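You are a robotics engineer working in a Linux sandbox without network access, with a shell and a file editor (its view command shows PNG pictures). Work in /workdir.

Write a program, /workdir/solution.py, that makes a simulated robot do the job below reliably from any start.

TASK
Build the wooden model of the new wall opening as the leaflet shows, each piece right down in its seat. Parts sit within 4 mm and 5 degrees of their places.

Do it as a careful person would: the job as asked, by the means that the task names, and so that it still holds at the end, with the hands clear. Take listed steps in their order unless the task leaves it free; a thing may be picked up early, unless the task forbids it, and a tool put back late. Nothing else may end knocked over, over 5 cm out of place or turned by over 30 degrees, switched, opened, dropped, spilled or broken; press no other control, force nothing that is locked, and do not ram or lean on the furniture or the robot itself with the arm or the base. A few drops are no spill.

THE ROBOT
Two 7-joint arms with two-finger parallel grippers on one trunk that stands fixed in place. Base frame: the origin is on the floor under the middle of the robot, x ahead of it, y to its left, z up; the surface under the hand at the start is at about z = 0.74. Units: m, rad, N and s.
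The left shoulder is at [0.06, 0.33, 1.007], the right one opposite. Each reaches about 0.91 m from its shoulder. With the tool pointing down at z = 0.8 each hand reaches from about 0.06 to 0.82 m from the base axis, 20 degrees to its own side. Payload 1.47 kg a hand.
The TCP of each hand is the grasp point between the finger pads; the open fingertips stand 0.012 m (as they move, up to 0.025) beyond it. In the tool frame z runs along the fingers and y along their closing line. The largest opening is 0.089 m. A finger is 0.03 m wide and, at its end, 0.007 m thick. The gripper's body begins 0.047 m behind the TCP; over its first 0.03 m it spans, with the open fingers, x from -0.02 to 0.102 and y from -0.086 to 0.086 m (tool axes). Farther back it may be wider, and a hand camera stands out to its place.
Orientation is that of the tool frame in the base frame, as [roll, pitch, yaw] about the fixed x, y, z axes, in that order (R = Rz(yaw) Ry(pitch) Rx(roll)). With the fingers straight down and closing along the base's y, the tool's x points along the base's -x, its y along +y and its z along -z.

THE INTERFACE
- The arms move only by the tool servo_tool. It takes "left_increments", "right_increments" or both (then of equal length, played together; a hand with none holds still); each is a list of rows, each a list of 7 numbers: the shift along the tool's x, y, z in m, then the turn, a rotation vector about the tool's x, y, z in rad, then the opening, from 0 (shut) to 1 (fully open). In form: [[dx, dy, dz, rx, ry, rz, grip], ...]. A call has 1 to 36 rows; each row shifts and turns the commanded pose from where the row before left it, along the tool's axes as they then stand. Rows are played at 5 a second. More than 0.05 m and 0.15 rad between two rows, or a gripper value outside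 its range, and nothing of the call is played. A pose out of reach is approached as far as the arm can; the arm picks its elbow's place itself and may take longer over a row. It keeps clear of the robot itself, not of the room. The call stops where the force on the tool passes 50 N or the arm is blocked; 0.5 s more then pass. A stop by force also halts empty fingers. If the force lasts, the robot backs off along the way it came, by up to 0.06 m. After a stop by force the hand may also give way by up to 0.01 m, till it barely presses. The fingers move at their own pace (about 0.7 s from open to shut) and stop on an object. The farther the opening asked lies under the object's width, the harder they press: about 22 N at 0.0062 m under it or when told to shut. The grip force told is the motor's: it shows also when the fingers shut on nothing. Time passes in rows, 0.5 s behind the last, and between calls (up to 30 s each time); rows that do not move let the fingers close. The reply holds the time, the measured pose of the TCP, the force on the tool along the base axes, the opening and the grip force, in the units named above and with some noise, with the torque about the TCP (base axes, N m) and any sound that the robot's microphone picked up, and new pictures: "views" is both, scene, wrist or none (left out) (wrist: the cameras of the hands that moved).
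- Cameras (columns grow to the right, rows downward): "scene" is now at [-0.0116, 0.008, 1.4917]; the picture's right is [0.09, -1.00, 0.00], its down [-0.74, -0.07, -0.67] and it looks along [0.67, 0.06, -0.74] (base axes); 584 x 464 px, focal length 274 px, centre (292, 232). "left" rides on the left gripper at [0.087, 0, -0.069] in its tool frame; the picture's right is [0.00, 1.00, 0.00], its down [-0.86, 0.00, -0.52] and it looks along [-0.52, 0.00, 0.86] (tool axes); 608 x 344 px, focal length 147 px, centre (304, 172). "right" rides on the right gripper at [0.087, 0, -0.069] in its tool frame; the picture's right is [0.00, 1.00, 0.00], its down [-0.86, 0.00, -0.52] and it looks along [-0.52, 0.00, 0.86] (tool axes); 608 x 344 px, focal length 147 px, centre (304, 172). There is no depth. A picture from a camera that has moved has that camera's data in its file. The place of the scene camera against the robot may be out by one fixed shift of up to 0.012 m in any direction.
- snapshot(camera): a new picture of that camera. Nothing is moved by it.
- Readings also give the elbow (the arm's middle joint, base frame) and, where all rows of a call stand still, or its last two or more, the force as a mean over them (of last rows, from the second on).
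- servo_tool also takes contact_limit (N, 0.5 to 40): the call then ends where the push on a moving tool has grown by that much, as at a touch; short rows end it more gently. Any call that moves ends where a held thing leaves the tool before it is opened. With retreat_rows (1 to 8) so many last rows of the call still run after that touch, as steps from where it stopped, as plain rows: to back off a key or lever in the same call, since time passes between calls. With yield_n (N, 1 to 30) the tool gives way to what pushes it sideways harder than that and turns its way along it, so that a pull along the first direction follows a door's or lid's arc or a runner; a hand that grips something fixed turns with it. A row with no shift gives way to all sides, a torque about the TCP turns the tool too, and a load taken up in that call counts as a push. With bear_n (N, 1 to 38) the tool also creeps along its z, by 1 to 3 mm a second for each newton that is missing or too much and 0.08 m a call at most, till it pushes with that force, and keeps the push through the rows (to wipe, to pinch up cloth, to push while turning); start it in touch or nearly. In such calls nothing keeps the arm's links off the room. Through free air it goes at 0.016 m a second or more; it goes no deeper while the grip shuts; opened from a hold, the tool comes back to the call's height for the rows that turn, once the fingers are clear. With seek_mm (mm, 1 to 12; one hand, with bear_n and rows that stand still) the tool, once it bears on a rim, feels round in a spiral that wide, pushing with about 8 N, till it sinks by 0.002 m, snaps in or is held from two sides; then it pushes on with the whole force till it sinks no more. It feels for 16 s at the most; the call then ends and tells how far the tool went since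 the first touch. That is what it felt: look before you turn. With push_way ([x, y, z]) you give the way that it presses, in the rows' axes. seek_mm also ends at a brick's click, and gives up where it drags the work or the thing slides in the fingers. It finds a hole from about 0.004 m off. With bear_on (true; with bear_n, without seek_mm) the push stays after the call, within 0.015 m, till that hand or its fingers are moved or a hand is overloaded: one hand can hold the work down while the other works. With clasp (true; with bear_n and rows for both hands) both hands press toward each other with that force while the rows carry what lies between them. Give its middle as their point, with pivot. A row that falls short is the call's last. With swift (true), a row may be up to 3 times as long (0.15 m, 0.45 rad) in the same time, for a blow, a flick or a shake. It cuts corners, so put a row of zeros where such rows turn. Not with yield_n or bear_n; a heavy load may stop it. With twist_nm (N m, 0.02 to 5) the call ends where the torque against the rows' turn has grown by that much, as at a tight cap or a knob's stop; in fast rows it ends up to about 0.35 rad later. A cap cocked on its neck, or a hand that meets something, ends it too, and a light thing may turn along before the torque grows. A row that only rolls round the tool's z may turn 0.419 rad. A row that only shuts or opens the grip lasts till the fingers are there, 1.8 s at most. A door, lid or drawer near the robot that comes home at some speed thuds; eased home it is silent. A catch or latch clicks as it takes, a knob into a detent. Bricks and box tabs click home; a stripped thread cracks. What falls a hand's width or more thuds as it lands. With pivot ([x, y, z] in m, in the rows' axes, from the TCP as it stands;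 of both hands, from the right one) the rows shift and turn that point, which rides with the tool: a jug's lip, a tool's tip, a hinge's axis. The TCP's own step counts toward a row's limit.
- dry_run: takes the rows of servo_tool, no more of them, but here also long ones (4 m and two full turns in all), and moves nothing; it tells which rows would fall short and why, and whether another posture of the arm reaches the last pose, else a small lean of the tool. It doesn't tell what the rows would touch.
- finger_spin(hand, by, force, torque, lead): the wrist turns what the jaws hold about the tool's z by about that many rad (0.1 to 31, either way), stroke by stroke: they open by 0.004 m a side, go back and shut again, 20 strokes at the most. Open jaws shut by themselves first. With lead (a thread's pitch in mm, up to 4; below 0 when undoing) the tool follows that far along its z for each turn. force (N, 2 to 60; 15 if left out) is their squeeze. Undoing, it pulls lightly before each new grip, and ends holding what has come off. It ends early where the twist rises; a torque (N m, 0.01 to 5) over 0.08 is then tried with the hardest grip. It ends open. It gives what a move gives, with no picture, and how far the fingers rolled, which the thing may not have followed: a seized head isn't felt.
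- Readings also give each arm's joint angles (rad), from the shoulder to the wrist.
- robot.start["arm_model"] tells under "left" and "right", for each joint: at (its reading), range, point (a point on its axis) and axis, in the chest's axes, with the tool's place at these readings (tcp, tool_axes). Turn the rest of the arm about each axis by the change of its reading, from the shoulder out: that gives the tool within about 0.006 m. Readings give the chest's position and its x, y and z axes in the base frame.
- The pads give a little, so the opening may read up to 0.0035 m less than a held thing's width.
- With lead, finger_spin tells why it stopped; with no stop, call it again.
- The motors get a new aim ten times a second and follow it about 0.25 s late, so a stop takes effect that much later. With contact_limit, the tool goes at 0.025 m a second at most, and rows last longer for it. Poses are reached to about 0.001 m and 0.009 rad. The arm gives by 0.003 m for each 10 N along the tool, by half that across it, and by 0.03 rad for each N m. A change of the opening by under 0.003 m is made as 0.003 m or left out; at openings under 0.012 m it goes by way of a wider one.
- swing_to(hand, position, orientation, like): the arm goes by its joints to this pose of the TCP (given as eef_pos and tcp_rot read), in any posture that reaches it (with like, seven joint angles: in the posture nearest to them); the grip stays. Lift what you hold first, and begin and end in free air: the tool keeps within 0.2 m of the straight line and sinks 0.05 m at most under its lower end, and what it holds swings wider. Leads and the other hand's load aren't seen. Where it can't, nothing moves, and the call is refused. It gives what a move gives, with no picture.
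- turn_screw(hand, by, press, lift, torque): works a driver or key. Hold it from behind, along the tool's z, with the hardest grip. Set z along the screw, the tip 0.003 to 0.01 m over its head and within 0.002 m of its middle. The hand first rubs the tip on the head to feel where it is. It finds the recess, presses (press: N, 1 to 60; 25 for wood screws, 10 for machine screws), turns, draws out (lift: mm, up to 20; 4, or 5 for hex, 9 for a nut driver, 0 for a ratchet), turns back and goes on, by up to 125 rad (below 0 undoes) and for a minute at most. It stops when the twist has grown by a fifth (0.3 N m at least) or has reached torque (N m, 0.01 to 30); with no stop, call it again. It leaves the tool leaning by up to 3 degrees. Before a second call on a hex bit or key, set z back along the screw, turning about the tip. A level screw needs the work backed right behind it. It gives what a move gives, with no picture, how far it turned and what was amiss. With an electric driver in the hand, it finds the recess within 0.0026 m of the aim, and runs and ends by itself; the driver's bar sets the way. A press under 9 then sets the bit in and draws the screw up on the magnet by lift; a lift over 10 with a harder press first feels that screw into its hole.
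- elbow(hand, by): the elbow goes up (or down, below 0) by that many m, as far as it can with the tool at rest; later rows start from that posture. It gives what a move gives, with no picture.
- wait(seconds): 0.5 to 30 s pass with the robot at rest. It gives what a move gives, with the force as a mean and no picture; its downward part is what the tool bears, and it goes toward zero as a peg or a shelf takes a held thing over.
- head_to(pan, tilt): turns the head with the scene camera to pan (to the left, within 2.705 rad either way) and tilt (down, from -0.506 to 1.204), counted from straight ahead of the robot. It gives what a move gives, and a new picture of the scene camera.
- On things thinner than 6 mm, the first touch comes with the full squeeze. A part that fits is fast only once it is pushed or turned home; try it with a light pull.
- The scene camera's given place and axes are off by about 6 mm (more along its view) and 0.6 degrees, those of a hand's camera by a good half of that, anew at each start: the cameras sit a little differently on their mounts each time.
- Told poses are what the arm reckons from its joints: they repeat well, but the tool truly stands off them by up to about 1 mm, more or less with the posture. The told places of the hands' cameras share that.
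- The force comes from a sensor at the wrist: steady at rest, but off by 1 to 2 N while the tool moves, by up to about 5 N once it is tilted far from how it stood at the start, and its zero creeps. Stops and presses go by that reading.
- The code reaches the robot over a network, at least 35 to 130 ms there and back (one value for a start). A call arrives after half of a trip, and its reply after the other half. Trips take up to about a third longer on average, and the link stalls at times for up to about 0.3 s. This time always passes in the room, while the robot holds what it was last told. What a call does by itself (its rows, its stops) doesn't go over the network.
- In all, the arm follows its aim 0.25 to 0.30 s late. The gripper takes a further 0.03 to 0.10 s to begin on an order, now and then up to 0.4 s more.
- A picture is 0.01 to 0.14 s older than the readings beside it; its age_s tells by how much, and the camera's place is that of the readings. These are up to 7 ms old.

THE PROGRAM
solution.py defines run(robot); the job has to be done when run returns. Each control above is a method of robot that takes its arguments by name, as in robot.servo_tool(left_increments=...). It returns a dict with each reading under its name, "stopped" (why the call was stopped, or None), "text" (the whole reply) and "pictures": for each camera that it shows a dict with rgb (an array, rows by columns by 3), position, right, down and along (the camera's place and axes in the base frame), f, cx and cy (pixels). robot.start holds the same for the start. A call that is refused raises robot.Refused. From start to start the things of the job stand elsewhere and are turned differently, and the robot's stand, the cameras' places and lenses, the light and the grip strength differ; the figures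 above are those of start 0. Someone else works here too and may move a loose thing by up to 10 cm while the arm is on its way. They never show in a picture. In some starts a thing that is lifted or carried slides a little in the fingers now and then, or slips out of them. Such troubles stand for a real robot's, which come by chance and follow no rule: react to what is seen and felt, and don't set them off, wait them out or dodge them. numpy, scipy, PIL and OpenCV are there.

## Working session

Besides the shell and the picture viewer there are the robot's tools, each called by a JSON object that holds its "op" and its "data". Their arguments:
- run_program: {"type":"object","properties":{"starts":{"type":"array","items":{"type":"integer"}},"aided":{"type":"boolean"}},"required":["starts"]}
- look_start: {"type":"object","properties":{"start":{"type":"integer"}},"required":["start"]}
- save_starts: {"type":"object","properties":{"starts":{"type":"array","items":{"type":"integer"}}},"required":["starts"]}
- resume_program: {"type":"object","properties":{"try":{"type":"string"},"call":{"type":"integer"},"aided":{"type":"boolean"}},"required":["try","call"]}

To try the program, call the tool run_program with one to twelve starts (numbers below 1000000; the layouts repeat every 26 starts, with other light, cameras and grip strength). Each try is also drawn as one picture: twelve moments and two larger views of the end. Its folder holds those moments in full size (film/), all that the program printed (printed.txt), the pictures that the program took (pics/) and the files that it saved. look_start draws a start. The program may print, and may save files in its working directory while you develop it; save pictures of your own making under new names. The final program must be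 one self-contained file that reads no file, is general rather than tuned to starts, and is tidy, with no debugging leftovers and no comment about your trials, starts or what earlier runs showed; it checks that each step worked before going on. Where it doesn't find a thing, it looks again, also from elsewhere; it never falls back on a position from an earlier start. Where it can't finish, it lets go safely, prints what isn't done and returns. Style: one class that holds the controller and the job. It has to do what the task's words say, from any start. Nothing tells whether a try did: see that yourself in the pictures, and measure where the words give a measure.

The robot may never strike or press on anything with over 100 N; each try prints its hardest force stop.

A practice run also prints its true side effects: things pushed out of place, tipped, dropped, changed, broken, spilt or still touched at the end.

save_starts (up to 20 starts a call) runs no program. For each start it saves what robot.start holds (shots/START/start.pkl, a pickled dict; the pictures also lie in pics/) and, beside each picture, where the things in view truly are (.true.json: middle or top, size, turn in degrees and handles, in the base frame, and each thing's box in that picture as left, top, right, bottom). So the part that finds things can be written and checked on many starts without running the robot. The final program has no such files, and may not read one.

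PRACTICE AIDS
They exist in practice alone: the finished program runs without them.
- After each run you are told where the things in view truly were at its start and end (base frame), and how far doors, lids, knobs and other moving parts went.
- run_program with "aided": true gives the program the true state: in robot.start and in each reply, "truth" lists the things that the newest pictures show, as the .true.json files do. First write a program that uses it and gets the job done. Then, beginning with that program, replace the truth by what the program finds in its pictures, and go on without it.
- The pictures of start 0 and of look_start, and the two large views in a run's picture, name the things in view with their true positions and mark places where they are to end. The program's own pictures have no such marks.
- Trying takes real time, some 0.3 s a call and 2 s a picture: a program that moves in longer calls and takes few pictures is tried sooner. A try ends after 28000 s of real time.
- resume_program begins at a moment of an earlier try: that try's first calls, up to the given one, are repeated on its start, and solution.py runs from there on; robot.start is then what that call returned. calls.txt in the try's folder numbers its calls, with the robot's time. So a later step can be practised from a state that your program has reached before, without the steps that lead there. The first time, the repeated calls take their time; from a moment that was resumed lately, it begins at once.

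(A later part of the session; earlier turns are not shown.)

{"op": "run_program", "data": {"starts": [14,11,10], "aided": true}}

```text
start 14: the program ran to its end; ended at 1549 s after 671 calls; force stops 0; side effects: none; picture: runs/019_start14/film.png
truly, at the start (base frame, m): model floor and wall middle [0.709, -0.079, 0.859], turned -85.0 degrees; long model stud middle [0.644, -0.376, 0.849], turned -91.0 degrees; long model stud middle [0.645, -0.312, 0.849], turned -91.0 degrees; long model stud middle [0.588, -0.375, 0.849], turned -91.0 degrees; long model stud middle [0.589, -0.311, 0.849], turned -91.0 degrees; model jack stud middle [0.532, -0.374, 0.814], turned -91.0 degrees; model jack stud middle [0.533, -0.31, 0.814], turned -91.0 degrees; short model stud middle [0.476, -0.373, 0.771], turned -91.0 degrees; short model stud middle [0.477, -0.309, 0.771], turned -91.0 degrees; short model stud middle [0.421, -0.307, 0.771], turned -91.0 degrees; model header middle [0.665, 0.247, 0.754], turned -89.0 degrees; model top plate middle [0.422, -0.078, 0.756], turned 57.0 degrees; model joist middle [0.373, 0.143, 0.751], turned 42.0 degrees; model joist middle [0.546, 0.154, 0.751], turned -94.0 degrees; model joist middle [0.57, 0.281, 0.751], turned -105.0 degrees; model joist middle [0.563, 0.472, 0.751], turned 82.0 degrees
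truly, at the end (base frame, m): model floor and wall middle [0.675, -0.073, 0.859], turned -86.0 degrees; long model stud middle [0.632, -0.165, 0.849], turned -86.0 degrees; long model stud middle [0.618, 0.012, 0.849], turned -86.0 degrees; long model stud middle [0.614, 0.068, 0.849], turned -86.0 degrees; long model stud middle [0.636, -0.221, 0.849], turned -86.0 degrees; model jack stud middle [0.63, -0.151, 0.814], turned -86.0 degrees; model jack stud middle [0.619, -0.002, 0.814], turned -86.0 degrees; short model stud middle [0.625, -0.077, 0.927], turned -86.0 degrees; short model stud middle [0.629, -0.125, 0.927], turned -86.0 degrees; model header middle [0.626, -0.078, 0.898], turned 94.0 degrees; model top plate middle [0.624, -0.075, 0.961], turned -86.0 degrees; model joist middle [0.68, -0.098, 0.975], turned -86.0 degrees; model joist middle [0.673, 0.009, 0.975], turned -86.0 degrees; model joist middle [0.668, 0.063, 0.975], turned -86.0 degrees; model joist middle [0.688, -0.206, 0.975], turned -86.0 degrees; model joist middle [0.676, -0.045, 0.975], turned 94.0 degrees
Trouble: the short is not down in its seat.
Trouble: the short is not down in its seat.
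Trouble: the short is not down in its seat.
Trouble: no short within reach.
Trouble: no short within reach.
Trouble: no short within reach.
Trouble: no short within reach.
Trouble: no short within reach.
Trouble: no short within reach.
Trouble: no short within reach.
Trouble: no short within reach.
Trouble: no short within reach.
Trouble: no short within reach.
Trouble: no short within reach.
Trouble: no short within reach.
Trouble: no short within reach.
Not done: the short at -48 mm from the model's middle.
The model is not finished.

start 11: the program ran to its end; ended at 1507 s after 655 calls; force stops 0; side effects: none; picture: runs/019_start11/film.png
truly, at the start (base frame, m): model floor and wall middle [0.739, -0.084, 0.859], turned -92.0 degrees; long model stud middle [0.772, -0.381, 0.849], turned -76.0 degrees; long model stud middle [0.756, -0.319, 0.849], turned -76.0 degrees; long model stud middle [0.718, -0.395, 0.849], turned -76.0 degrees; long model stud middle [0.702, -0.333, 0.849], turned -76.0 degrees; model jack stud middle [0.664, -0.409, 0.814], turned -76.0 degrees; model jack stud middle [0.648, -0.347, 0.814], turned -76.0 degrees; short model stud middle [0.609, -0.422, 0.771], turned -76.0 degrees; short model stud middle [0.594, -0.36, 0.771], turned -76.0 degrees; short model stud middle [0.539, -0.374, 0.771], turned -76.0 degrees; model header middle [0.664, 0.202, 0.754], turned -85.0 degrees; model top plate middle [0.444, -0.208, 0.756], turned 79.0 degrees; model joist middle [0.463, 0.039, 0.751], turned -79.0 degrees; model joist middle [0.523, 0.126, 0.751], turned 114.0 degrees; model joist middle [0.607, -0.108, 0.751], turned 19.0 degrees; model joist middle [0.555, 0.292, 0.751], turned -94.0 degrees
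truly, at the end (base frame, m): model floor and wall middle [0.739, -0.084, 0.859], turned -92.0 degrees; long model stud middle [0.695, 0.063, 0.849], turned -92.0 degrees; long model stud middle [0.685, -0.17, 0.849], turned -92.0 degrees; long model stud middle [0.683, -0.226, 0.849], turned -92.0 degrees; long model stud middle [0.693, 0.006, 0.849], turned -92.0 degrees; model jack stud middle [0.686, -0.157, 0.814], turned -92.0 degrees; model jack stud middle [0.692, -0.007, 0.814], turned -92.0 degrees; short model stud middle [0.691, -0.035, 0.927], turned -92.0 degrees; short model stud middle [0.687, -0.131, 0.927], turned -92.0 degrees; short model stud middle [0.689, -0.082, 0.927], turned -92.0 degrees; model header middle [0.689, -0.083, 0.898], turned -93.0 degrees; model top plate middle [0.689, -0.081, 0.961], turned -93.0 degrees; model joist middle [0.749, 0.051, 0.975], turned -93.0 degrees; model joist middle [0.744, -0.056, 0.975], turned 87.0 degrees; model joist middle [0.747, -0.003, 0.975], turned 87.0 degrees; model joist middle [0.739, -0.165, 0.975], turned 87.0 degrees
Trouble: the joist slipped out of the right hand.
The model is built.

start 10: the program ran to its end; ended at 1304 s after 584 calls; force stops 0; side effects: none; picture: runs/019_start10/film.png
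truly, at the start (base frame, m): model floor and wall middle [0.791, 0.029, 0.859], turned 85.0 degrees; long model stud middle [0.704, -0.293, 0.849], turned -87.0 degrees; long model stud middle [0.701, -0.229, 0.849], turned -87.0 degrees; long model stud middle [0.648, -0.295, 0.849], turned -87.0 degrees; long model stud middle [0.645, -0.232, 0.849], turned -87.0 degrees; model jack stud middle [0.592, -0.298, 0.814], turned -87.0 degrees; model jack stud middle [0.589, -0.234, 0.814], turned -87.0 degrees; short model stud middle [0.536, -0.3, 0.771], turned -87.0 degrees; short model stud middle [0.533, -0.236, 0.771], turned -87.0 degrees; short model stud middle [0.477, -0.239, 0.771], turned -87.0 degrees; model header middle [0.686, 0.363, 0.754], turned -96.0 degrees; model top plate middle [0.501, -0.142, 0.756], turned 179.0 degrees; model joist middle [0.529, 0.23, 0.751], turned -82.0 degrees; model joist middle [0.538, -0.04, 0.751], turned 165.0 degrees; model joist middle [0.396, 0.514, 0.751], turned -154.0 degrees; model joist middle [0.552, 0.357, 0.751], turned -16.0 degrees
truly, at the end (base frame, m): model floor and wall middle [0.357, -0.001, 0.859], turned 83.0 degrees; long model stud middle [0.417, 0.081, 0.849], turned -97.0 degrees; long model stud middle [0.423, 0.137, 0.849], turned -97.0 degrees; long model stud middle [0.396, -0.094, 0.849], turned -97.0 degrees; long model stud middle [0.39, -0.151, 0.849], turned -97.0 degrees; model jack stud middle [0.398, -0.081, 0.814], turned 83.0 degrees; model jack stud middle [0.415, 0.068, 0.814], turned 83.0 degrees; model header middle [0.407, -0.006, 0.898], turned 83.0 degrees; model top plate middle [0.406, -0.006, 0.961], turned 84.0 degrees; model joist middle [0.361, 0.08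, 0.975], turned -96.0 degrees; model joist middle [0.337, -0.135, 0.975], turned -96.0 degrees; model joist middle [0.355, 0.026, 0.975], turned 83.0 degrees; model joist middle [0.35, -0.027, 0.975], turned -96.0 degrees; model joist middle [0.343, -0.081, 0.975], turned -96.0 degrees; model joist middle [0.368, 0.134, 0.975], turned 84.0 degrees; blue breaker middle [0.532, -0.522, 0.774], turned -90.0 degrees
Trouble: the short is not down in its seat.
Trouble: no short within reach.
Trouble: no short within reach.
Trouble: no short within reach.
Trouble: no short within reach.
Trouble: no short within reach.
Trouble: no short within reach.
Trouble: no short within reach.
Trouble: no short within reach.
Trouble: no short within reach.
Trouble: no short within reach.
Trouble: no short within reach.
Trouble: no short within reach.
Trouble: no short within reach.
Trouble: no short within reach.
Trouble: no short within reach.
Not done: the short at -48 mm from the model's middle.
The model is not finished.
```

```bash
cd /workdir && ls && wc -l src/*.py dev.py
```

```text
bak017
bak018
build.sh
core.py
crop.py
data.py
dev.py
ed.py
exp.py
kin0.py
lib0.py
meas.py
mkresume.py
off.py
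pics
rect.py
runs
sheet.py
shots
show.py
show2.py
show3.py
solution.py
src
start0
t1.py
t10.py
t11.py
t12.py
t13.py
t14.py
t15.py
t16.py
t17.py
t18.py
t2.py
t3.py
t4.py
t5.py
t6.py
t7.py
t8.py
t9.py
top.py
v
x_force.py
zoom.py
   105 src/a_math.py
   328 src/b_shapes.py
   311 src/c_see.py
   221 src/d_move.py
   301 src/e_plan.py
   452 src/f_job.py
    62 dev.py
  1780 total
```

```bash
cd /workdir && cat src/f_job.py
```

```text
    # ---- finding things

    def lookouts(self, hand):
        """Tool poses high over the bench; their differing headings also show how the camera sits on the hand."""
        side = SIDE[hand]
        return [tool_pose((x, y * side, z), heading * side, tilt) for x, y, z, heading, tilt in
                ((0.42, 0.27, 1.10, 0.0, 0.54), (0.74, 0.18, 1.10, -0.25, 0.6), (0.56, 0.04, 1.09, -1.9, 0.3), (0.50, 0.14, 1.09, 1.35, 0.3))]

    def view_from(self, hand, tool, slack=0.0):
        self.use(hand)
        self.travel(hand, tool, slack)
        return self.look(hand)

    def bench_views(self):
        return [self.view_from(hand, tool, slack=0.1) for hand in HANDS for tool in self.lookouts(hand)]

    def views_round(self, point, radius=0.15):
        """Pictures straight down from four sides of a point."""
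        stops = []
        for offset in np.array([(-1, 0), (0, 1), (1, 0), (0, -1)]) * radius:
            x, y = np.clip(point[:2] + offset, (0.28, -0.6), (0.9, 0.6))
            hand = HANDS[int(y < 0 if abs(y) > 0.12 else point[1] < 0)]
            stops.append((hand, self.within_reach(hand, tool_pose((x - 0.04, y, 0.0), self.bearing(hand, (x, y)), 0.55), 1.07)))
        return [self.view_from(hand, tool, slack=0.1) for hand, tool in sorted(stops, key=lambda stop: stop[0])]

    def survey(self):
        self.things = []
        for hand in HANDS:
            self.move(hand, raised(self.aim[hand], max(0.0, 1.12 - self.aim[hand][2, 3])))
        views = self.bench_views()
        if not self.take_stock(views) and not self.take_stock(views + self.views_round(np.array([0.6, -0.1]), 0.25)):
            raise Trouble("the model or the rack of studs can't be found")

    def take_stock(self, views):
        """Finds the things on the bench and how the cameras sit; tells whether the model and the rack are there."""
        self.things = []
        self.base = self.discover(views, "base", least=0.35)
        if self.base:
            self.fit(views, [self.base], ON_TABLE, (4, 3, 2), calibrate=True)
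        self.rack = self.base and self.discover(views, "rack", least=0.45)
        if not self.rack:
            return False
        for kind in ("leaflet", "plate", "header") + ("joist",) * len(NOTCHES):
            self.discover(views, kind)
        self.fit(views, self.of_kind("base", "rack", "plate", "header", "joist"), ON_TABLE, (2, 2, 1.5, 1.5), calibrate=True)
        self.tint = {hand: np.median([view.tint for view in views if view.hand == hand], axis=0) for hand in HANDS}
        xs, ys = np.arange(*BENCH[:2], 0.01), np.arange(*BENCH[2:], 0.01)
        bare = cv2.blur(self.plan_view(views, "table", 0.0, xs, ys, unseen=1.0), (3, 3))
        bare[:, :3] = bare[0] = bare[-1] = 0.0
        rows, columns = np.nonzero(bare[::2, ::2] < 0.3)
        balls = np.c_[xs[2 * columns], ys[2 * rows], np.full(len(rows), self.table), np.zeros(len(rows))]
        self.clutter = balls[self.gaps(balls, self.obstacles()) > 0.04, :2]
        self.note("survey", self.mount)
        return True

    def missing(self):
        return [kind for kind in SPECS for _ in range(sum(seat.kind == kind for seat in self.seats) - len(self.of_kind(kind)))]

    def hunt(self):
        """Looks for the pieces that are missing: round where one was last seen, then over the whole bench."""
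        views, hint, self.last_seen = [], self.last_seen, None
        if hint is not None and self.missing():
            views = self.views_round(hint)
            self.find_missing(views, np.repeat(hint[:2], 2) + (-0.3, 0.3, -0.3, 0.3))
        if self.missing():
            views += self.bench_views()
            self.find_missing(views, BENCH)
        for place in ((0.75, 0.25), (0.75, -0.25), (0.4, 0.35), (0.4, -0.35)):
            if self.missing():
                self.find_missing(self.views_round(np.array(place)), np.repeat(place, 2) + (-0.3, 0.3, -0.3, 0.3))

    def find_missing(self, views, area):
        for piece in self.loose():
            match, count = self.paint_match(views, piece)
            if count > 40 and match < 0.2:
                self.forget(piece)
        for kind in self.missing():
            piece = self.locate(views, kind, area)
            if piece and self.sits(piece, self.seat_frame(self.next_seat(kind))):
                self.seat_piece(piece, self.next_seat(kind))
            for slot in self.free_slots(kind) if piece else ():
                if self.sits(piece, self.frame(self.rack) @ slot):
                    piece.parent, piece.local = self.rack, slot

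    def sits(self, piece, frame):
        """Whether a piece is at a frame, or turned from there in a way that makes no difference."""
        change = min((inverse(frame) @ self.frame(piece) @ turn for turn in symmetries(piece.kind)), key=lambda each: -each.trace())
        miss = apply(change, piece.shape.middle) - piece.shape.middle
        self.note("sits", piece.kind, (miss * 1000).round(1), (rotvec(change[:3, :3]) * 1000).round(0))
        return np.linalg.norm(miss) < 0.004 and abs(miss[2]) < 0.003 and angle_between(change, np.eye(4)) < 0.07

    def seat_piece(self, piece, seat):
        piece.parent, piece.local, piece.seat, seat.piece = self.base, seat.local, seat, piece

    def find_again(self, thing, view):
        """Searches for a thing on the table in the picture at hand, then from all round."""
        if thing.kind in PATTERNS and not self.stray(thing) and self.search([view], thing, near=True, least=0.7):
            return
        if thing.kind in SPECS:
            self.lose(thing)
            return
        views = self.views_round(self.frame(thing)[:3, 3])
        if not self.search(views, thing, near=True, least=0.45) and not self.search(views + self.bench_views(), thing, least=0.45):
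            raise Trouble("the %s can't be found" % thing.kind)

    def confirm(self, view, thing):
        """Refines the place of a thing that rests on something. If it is no longer there, finds it and gives False."""
        before, paint = thing.local, thing.kind in SPECS and not self.stray(thing)
        near, far = (self.settle([view], thing, before, reaches, paint=paint) for reaches in ((2, 1.5), (5, 4, 3, 2, 1.5)))
        best = far if far.quality > near.quality + 0.05 else near
        self.note("confirm", thing.kind, near.quality, far.quality, (best.local - before)[:2, 3] * 1000, round(wrap(yaw_of(best.local) - yaw_of(before)) * 1000))
        found = best.quality > (0.55 if self.stray(thing) else 0.68)
        thing.local = best.local if found else before
        if not found:
            self.find_again(thing, view)
        return found

    def refine_seated(self, views, piece, play=1.0):
        """Fits a piece that stands in another, within the play that it has there."""
        leeway = np.array([5e-4, 5e-4, 3e-4, 0.01, 0.01, 0.02] if piece.kind in STUDS else [0.002, 0.002, 0.001, 0.01, 0.005, 0.01])
        before = piece.local
        result = self.fit(views, [piece], play * leeway)
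        self.note("refine", piece.kind, *result, ((inverse(before) @ piece.local)[:3, 3] * 1000).round(1), (rotvec((inverse(before) @ piece.local)[:3, :3]) * 1000).round(0))
        return result

    def looks_seated(self, views, seat, least=0.55):
        """Whether the pictures show a seat's piece right down in it, as far as they show it at all."""
        support, count = self.refine_seated(views, seat.piece, play=2.0)
        result = count < 10 or (support > least and self.sits(seat.piece, self.seat_frame(seat)))
        seat.piece.local = seat.local
        return result

    def inspect(self, seats, point):
        """Looks at these seats from four sides of a point; a piece that isn't in its seat has to be found anew."""
        views = self.views_round(point)
        if not self.confirm(views[-1], self.base):
            views = self.views_round(self.frame(self.base)[:3, 3])
        self.fit(views, [self.base], ON_TABLE)
        wrong = [seat for seat in seats if not self.looks_seated(views, seat, least=0.45)]
        for seat in wrong:
            self.lose(seat.piece)
        if wrong:
            raise Trouble("the %s is not down in its seat" % wrong[0].kind)

    # ---- handling

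    def take(self, plan):
        """Picks a piece up. Gives False if it was not where the plan had it."""
        hand, piece, grip = plan.hand, plan.piece, plan.grip
        self.note("take", piece.kind, hand, plan.cost, math.acos(min(1, -self.pick_pose(piece, grip)[2, 2])), yaw_of(grip.swing), grip.tool[:3, 3])
        self.tried.append((hand, self.pick_pose(piece, grip)))
        self.use(hand)
        self.opening[hand] = grip.opening
        hover = raised(self.pick_pose(piece, grip), 0.05)
        self.straighten(hand, hover)
        view = self.view_from(hand, hover)
        if not self.confirm(view, piece.parent or piece):
            return False
        if piece.parent:
            self.refine_seated([view], piece)
        self.close_on(hand, piece, grip, np.array([0.0, 0.0, 1.0]))
        self.tried.pop()
        stopped = self.move(hand, raised(self.aim[hand], 0.035), step=0.005, contact_limit=8)
        if stopped:
            raise Trouble("the %s did not come up: %s" % (piece.kind, stopped))
        return True

    def close_on(self, hand, piece, grip, side):
        """Comes at a piece from that side and shuts the fingers on it."""
        target = self.pick_pose(piece, grip)
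        aim = self.aim[hand] @ inverse(self.tool(hand)) @ target
        if self.move(hand, shifted(aim, 0.045 * side), shifted(aim, 0.002 * side), step=0.005, contact_limit=6):
            self.move(hand, shifted(self.aim[hand], 0.001 * side))
        else:
            self.steer(hand, target, PADS[None], 0.002 if piece.parent is None else 0.0008)
        if distance(self.tool(hand), target) > 0.005:
            raise Trouble("the fingers met something")
        self.set_fingers(hand, 0.0)
        self.note("shut", self.state[hand + "_opening"] * 1000, self.force(hand))
        if not (grip.width - 0.004 if grip.proper else 0.006) < self.state[hand + "_opening"] < grip.width + 0.004:
            if piece.parent not in HANDS:
                self.lose(piece)
            raise Trouble("the fingers missed the %s" % piece.kind)
        self.clasp(hand, piece, grip)

    def clasp(self, hand, piece, grip):
        """The pads square a piece and centre it between them."""
        local = inverse(self.tool(hand)) @ self.frame(piece)
        fitting = np.flatnonzero(np.abs(piece.shape.size - self.state[hand + "_opening"]) < 0.004)
        if len(fitting):
            across = max(local[:3, fitting].T, key=lambda axis: abs(axis[1]))
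            local = turned(PADS, alignment(across, np.array([0.0, 1.0, 0.0]))) @ local
        sides = apply(local, piece.shape.corners)[:, 1]
        local[1, 3] -= (sides.max() + sides.min()) / 2
        piece.parent, piece.local, piece.proper, piece.misses = hand, local, grip.proper, 0

    def hand_over(self, plan):
        giver, taker, piece, grip = plan.giver, OTHER[plan.giver], plan.piece, plan.grip
        self.note("hand over", plan.cost, plan.tool[:3, 2:].T, grip.tool[:3, 3])
        piece.local = piece.local @ plan.turn
        self.use(giver)
        self.travel(giver, plan.tool)
        self.opening[taker] = grip.opening
        self.travel(taker, self.pick_pose(piece, grip) @ pose((0.0, 0.0, -0.055)))
        before = piece.local
        seen = self.settle([self.look(taker)], piece, before, leeway=ANYHOW / 4, paint=False)
        self.note("seen", seen.quality, (inverse(before) @ piece.local)[:3, 3] * 1000, rotvec((inverse(before) @ piece.local)[:3, :3]) * 1000)
        if seen.quality < 0.5:
            piece.local = before
            raise Trouble("the %s is not in the %s hand as it should be" % (piece.kind, giver))
        self.close_on(taker, piece, grip, -self.tool(taker)[:3, 2])
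        self.draw_back(giver)
        self.park(giver)

    def draw_back(self, hand):
        """Opens an empty hand a little and backs it out along its fingers."""
        if self.opening[hand] == 0:
            self.set_fingers(hand, self.state[hand + "_opening"] + PLACE_GAP)
        self.move(hand, self.aim[hand] @ pose((0.0, 0.0, -0.05)), step=0.005, contact_limit=10)

    def check_grip(self, hand, piece):
        """Shows a held piece to the other hand's camera, which sees from the side how it has slid between the pads."""
        other, side, before = OTHER[hand], SIDE[hand], piece.local
        self.use(hand)
        self.travel(hand, tool_pose((0.43, 0.09 * side, 1.23), 0.0, 0.3), slack=0.03)
        self.travel(other, tool_pose((0.43, -0.09 * side, 1.17), side * math.pi / 2, 1.1), slack=0.03)
        view = self.look(other)
        self.park(other)
        turns = np.arange(-0.25, 0.26, 0.008 / np.abs(apply(before, piece.shape.corners) - PADS).max())
        slides = [pose((x, 0, z)) @ turned(PADS, (0, turn, 0)) for x in (-0.008, 0.0, 0.008) for z in (0.0, 0.008) for turn in turns]
        ways = [np.eye(4)] if piece.proper or piece.kind not in ("header", "plate") else rolls(piece.kind, math.pi / 2)
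        fits = [self.settle([view], piece, slide @ before @ way, (4, 3, 2, 1.5), BETWEEN_PADS, paint=False) for slide in slides for way in ways]
        best = max(fits, key=lambda each: each.merit)
        piece.local = best.local if best.quality > 0.55 else before
        self.note("grip", best.quality, best.merit, (apply(best.local, self.key_points(piece)) - apply(before, self.key_points(piece))).round(4).ravel() * 1000, (rotvec((best.local @ inverse(before))[:3, :3]) * 1000).round(0))

    def key_points(self, piece):
        """The points of a piece that meet its seat first."""
        if piece.kind in STUDS:
            return np.zeros((1, 3))
        end = np.eye(3)[piece.shape.along] * piece.shape.high
        return np.array([end, -end])

    def lower(self, hand, piece, goal, depth):
        """Lowers a held piece till it touches, slowly where it enters and where it lands; gives the height left."""
        height = self.frame(piece)[2, 3] - goal[2, 3]
        levels = [height]
        while levels[-1] > -0.002:
            levels.append(levels[-1] - (0.004 if 0.006 < levels[-1] < depth - 0.006 else 0.00125))
        stopped = self.move(hand, *[raised(self.aim[hand], level - height) for level in levels], contact_limit=5)
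        height = self.frame(piece)[2, 3] - goal[2, 3]
        self.note("down", round(height * 1000, 1), self.force(hand), bool(stopped))
        return height

    def release(self, hand, piece):
        self.attach(piece, None, self.frame(piece))
        self.set_fingers(hand, self.state[hand + "_opening"] + PLACE_GAP)
        self.move(hand, raised(self.aim[hand], 0.05), step=0.015)

    def put_down(self, hand, piece, frame):
        self.note("put down", frame[:3, 3])
        self.use(hand)
        self.travel(hand, raised(frame, 0.03) @ inverse(piece.local))
        if not self.move(hand, raised(frame, 0.005) @ inverse(piece.local), step=0.005, contact_limit=3.5):
            self.lower(hand, piece, frame, 0.0)
        self.release(hand, piece)
        self.attach(piece, None, frame)
        self.rest(piece)
        if abs(piece.local[2, piece.shape.along]) > 0.02:
            self.lose(piece)
        else:
            self.confirm(self.look(hand), piece)

    def stow(self, piece, way=None):
        """Lays a piece elsewhere on the table. Gives False if it was not where it was thought to be."""
        plan = self.best_transfer(piece, [], far=True) if self.stray(piece) else self.plan_stowing(piece, way)
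        if plan.cost == math.inf:
            raise Trouble("the %s is out of reach" % piece.kind)
        if not self.take(plan):
            return False
        self.put_down(plan.hand, piece, self.plan_laying(plan.hand, piece, way) if plan.goal is None else plan.goal)
        return not self.missing()

    def pull(self, way):
        """Slides the model over the table by its wall, bearing part of its weight so that it doesn't tip."""
        plan = self.plan_pull(way)
        hand = plan.hand
        self.note("pull", hand, plan.cost, plan.grip[:3, 3], plan.roll, plan.stroke[-1])
        self.use(hand)
        self.opening[hand] = 0.06
        hover = raised(self.frame(self.base) @ plan.grip, 0.065)
        self.straighten(hand, hover)
        if not self.confirm(self.view_from(hand, hover), self.base):
            return
        if self.move(hand, self.frame(self.base) @ plan.grip, step=0.005, contact_limit=6):
            raise Trouble("the fingers met the wall")
        unloaded, start = self.force(hand)[2], self.tool(hand)
        self.set_fingers(hand, 0.0)
        for shift in [np.zeros(3)] * 3 + list(np.diff(plan.stroke, axis=0)):
            lift = np.clip(((4.0 if plan.roll else 8.5) - unloaded + self.force(hand)[2]) / 3000, -0.003, 0.003)
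            stopped = self.move(hand, shifted(self.aim[hand], shift + (0.0, 0.0, lift)), step=0.007)
            self.note("  drag", self.force(hand), self.state[hand + "_torque"], self.state[hand + "_opening"] * 1000, (self.tool(hand) - start)[:3, 3] * 1000)
            if stopped or np.linalg.norm(self.force(hand)[:2]) > 16:
                break
        self.base.local = shifted(self.base.local, (self.tool(hand) - start)[:3, 3] * (1, 1, 0))
        self.move(hand, raised(self.aim[hand], start[2, 3] - self.tool(hand)[2, 3]), step=0.002)
        self.set_fingers(hand, 0.06)
        self.move(hand, raised(self.aim[hand], 0.065), step=0.015)
        self.confirm(self.look(hand), self.base)

    def aim_frame(self, view, seat):
        """Where a piece is to go, given how the pieces that it meets really stand."""
        frame = self.seat_frame(seat)
        shifts = []
        for piece in [each.piece for each in self.seats if each.piece and each.kind == SPECS[seat.kind].meets]:
            nominal = piece.local
            support, _ = self.refine_seated([view], piece)
            point = piece.shape.high * (0, 0, 1) if piece.kind == "long" else apply(inverse(self.frame(self.base) @ nominal), frame[:3, 3])
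            shifts += [apply(piece.local, point) - apply(nominal, point)] * (support > 0.5)
            piece.local = nominal
        x, y, _ = np.mean(shifts, axis=0) if shifts else np.zeros(3)
        if seat.kind == "joist":
            return frame @ flat_pose(x / 2, y / 2, 0.0, x / (2 * SHAPES["joist"].high[1]))
        return frame @ pose((x, y, 0.0))

    def insert(self, hand, piece, seat, frame):
        """One try at putting a held piece into a seat. After a miss, the next one aims a little differently."""
        depth, flip = SPECS[piece.kind].depth, inverse(self.seat_frame(seat)) @ frame
        view = self.view_from(hand, raised(frame, depth + 0.018) @ inverse(piece.local))
        if not self.confirm(view, self.base):
            return
        goal = self.aim_frame(view, seat) @ pose(RETRIES[seat.misses % len(RETRIES)]) @ flip
        entry = raised(goal, depth + 0.003) @ inverse(piece.local)
        if (not self.move(hand, self.aim[hand] @ inverse(self.tool(hand)) @ entry, step=0.005, contact_limit=5)
                and self.steer(hand, entry, apply(piece.local, self.key_points(piece)))
                and self.lower(hand, piece, goal, depth) < 0.0025):
            self.release(hand, piece)
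            self.seat_piece(piece, seat)
            self.check_seat(hand, seat)
        else:
            seat.misses += 1
            piece.misses += 1
            self.move(hand, raised(self.aim[hand], goal[2, 3] + depth + 0.018 - self.frame(piece)[2, 3]), step=0.005, contact_limit=8)

    def check_seat(self, hand, seat):
        """Looks from the side at the piece that the hand has just let go, and from all round if that leaves a doubt."""
        tool = self.aim[hand]
        sides = [self.within_reach(hand, shifted(tool, offset * tool[:3, 1]), max(tool[2, 3], 1.05)) for offset in (-0.12, 0.12)]
        view = self.view_from(hand, min(sides, key=lambda side: self.posture(hand, side).stretch), slack=0.05)
        if not (self.confirm(view, self.base) and self.looks_seated([view], seat)):
            self.inspect([seat], self.seat_frame(seat)[:3, 3])

    # ---- the job

    def arrange(self):
        """Does the next thing that brings the model and the pieces within easy reach; gives False if there is none."""
        choice = self.choose_stand()
        pieces = choice.cleared if choice.way is not None else [each for each in self.rehearse(self.base.local)[1] if not self.stray(each)]
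        if all(self.stow(piece, choice.way) for piece in pieces) and choice.way is not None:
            self.pull(choice.way)
        return choice.way is not None

    def deal_with(self, hand, piece, seat):
        """Puts a held piece into the seat, or else into the other hand or onto the table."""
        if (piece.misses or not piece.proper) and piece.misses <= MISSES_PER_GRIP:
            self.check_grip(hand, piece)
        if piece.misses < MISSES_PER_GRIP and piece.proper and piece.kind == seat.kind:
            cost, frame = self.seating(hand, seat, inverse(piece.local), self.obstacles())
            if cost < math.inf:
                return self.insert(hand, piece, seat, frame)
        if piece.misses < 2 and not piece.proper:
            plan = self.plan_handover(hand, piece, piece.local, self.state[hand + "_opening"])
            if plan.cost < math.inf:
                return self.hand_over(plan)
        return self.put_down(hand, piece, self.plan_laying(hand, piece))

    def advance(self, seat):
        """Does the next thing that brings a piece nearer to a seat."""
        for hand in HANDS:
            if self.held(hand):
                return self.deal_with(hand, self.held(hand), seat)
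        if self.last_seen is not None or not self.spare(seat.kind):
            return self.hunt()
        for piece in self.loose():
            if self.stray(piece) and (piece.kind == seat.kind or piece.kind not in STUDS):
                plan = self.plan_rescue(piece)
                if plan.cost < math.inf:
                    return self.take(plan)
        if self.pulls_left > 0:
            self.pulls_left = self.pulls_left - 1 if self.arrange() else 0
            return None
        plan = self.plan_for(seat)
        if plan.cost == math.inf:
            self.pulls_left = 3
            raise Trouble("no %s within reach" % seat.kind)
        return self.stow(plan.piece) if plan.goal is None else self.take(plan)

    def work(self):
        if self.rack is None:
            self.survey()
            self.hunt()
        for seat in self.seats:
            for _ in range(STEPS_PER_SEAT):
                if seat.piece is None:
                    self.advance(seat)
            if seat.piece is None:
                raise Trouble("the %s doesn't get to its seat" % seat.kind)
        self.inspect(self.seats, self.frame(self.base)[:3, 3])

    def recover(self):
        """Gets both hands clear of whatever they have met."""
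        for hand in sorted(HANDS, key=lambda each: self.held(each) is not None):
            self.aim[hand] = self.tool(hand)
            if self.held(hand):
                self.held(hand).misses += 1
                self.move(hand, raised(self.aim[hand], 0.03), step=0.005, contact_limit=10)
            elif self.clearance(hand, [self.aim[hand]], self.load_balls(hand), self.obstacles(hands=[OTHER[hand]])) < 0.04:
                self.draw_back(hand)

    def withdraw(self):
        """Lays down what a hand still holds and takes both hands out of the way."""
        for hand in HANDS:
            if self.held(hand):
                self.put_down(hand, self.held(hand), self.plan_laying(hand, self.held(hand)))
        for hand in HANDS:
            self.park(hand)

    def persist(self, task, tries):
        """Does a task, recovering from troubles; tells whether it got done."""
        for attempt in range(tries):
            try:
                if attempt:
                    self.recover()
                task()
                return True
            except (Trouble, self.robot.Refused) as trouble:
                print("Trouble: %s." % trouble)
                self.note("TROUBLE", trouble)
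        return False

    def build(self):
        done = self.persist(self.work, PATIENCE)
        if not self.persist(self.withdraw, 3):
            print("Not done: the hands are not clear.")
        for seat in self.seats:
            if seat.piece is None:
                print("Not done: the %s at %+.0f mm from the model's middle." % (seat.kind, seat.local[0, 3] / MM))
        print("The model is built." if done else "The model is not finished.")


def run(robot):
    Builder(robot).build()
```

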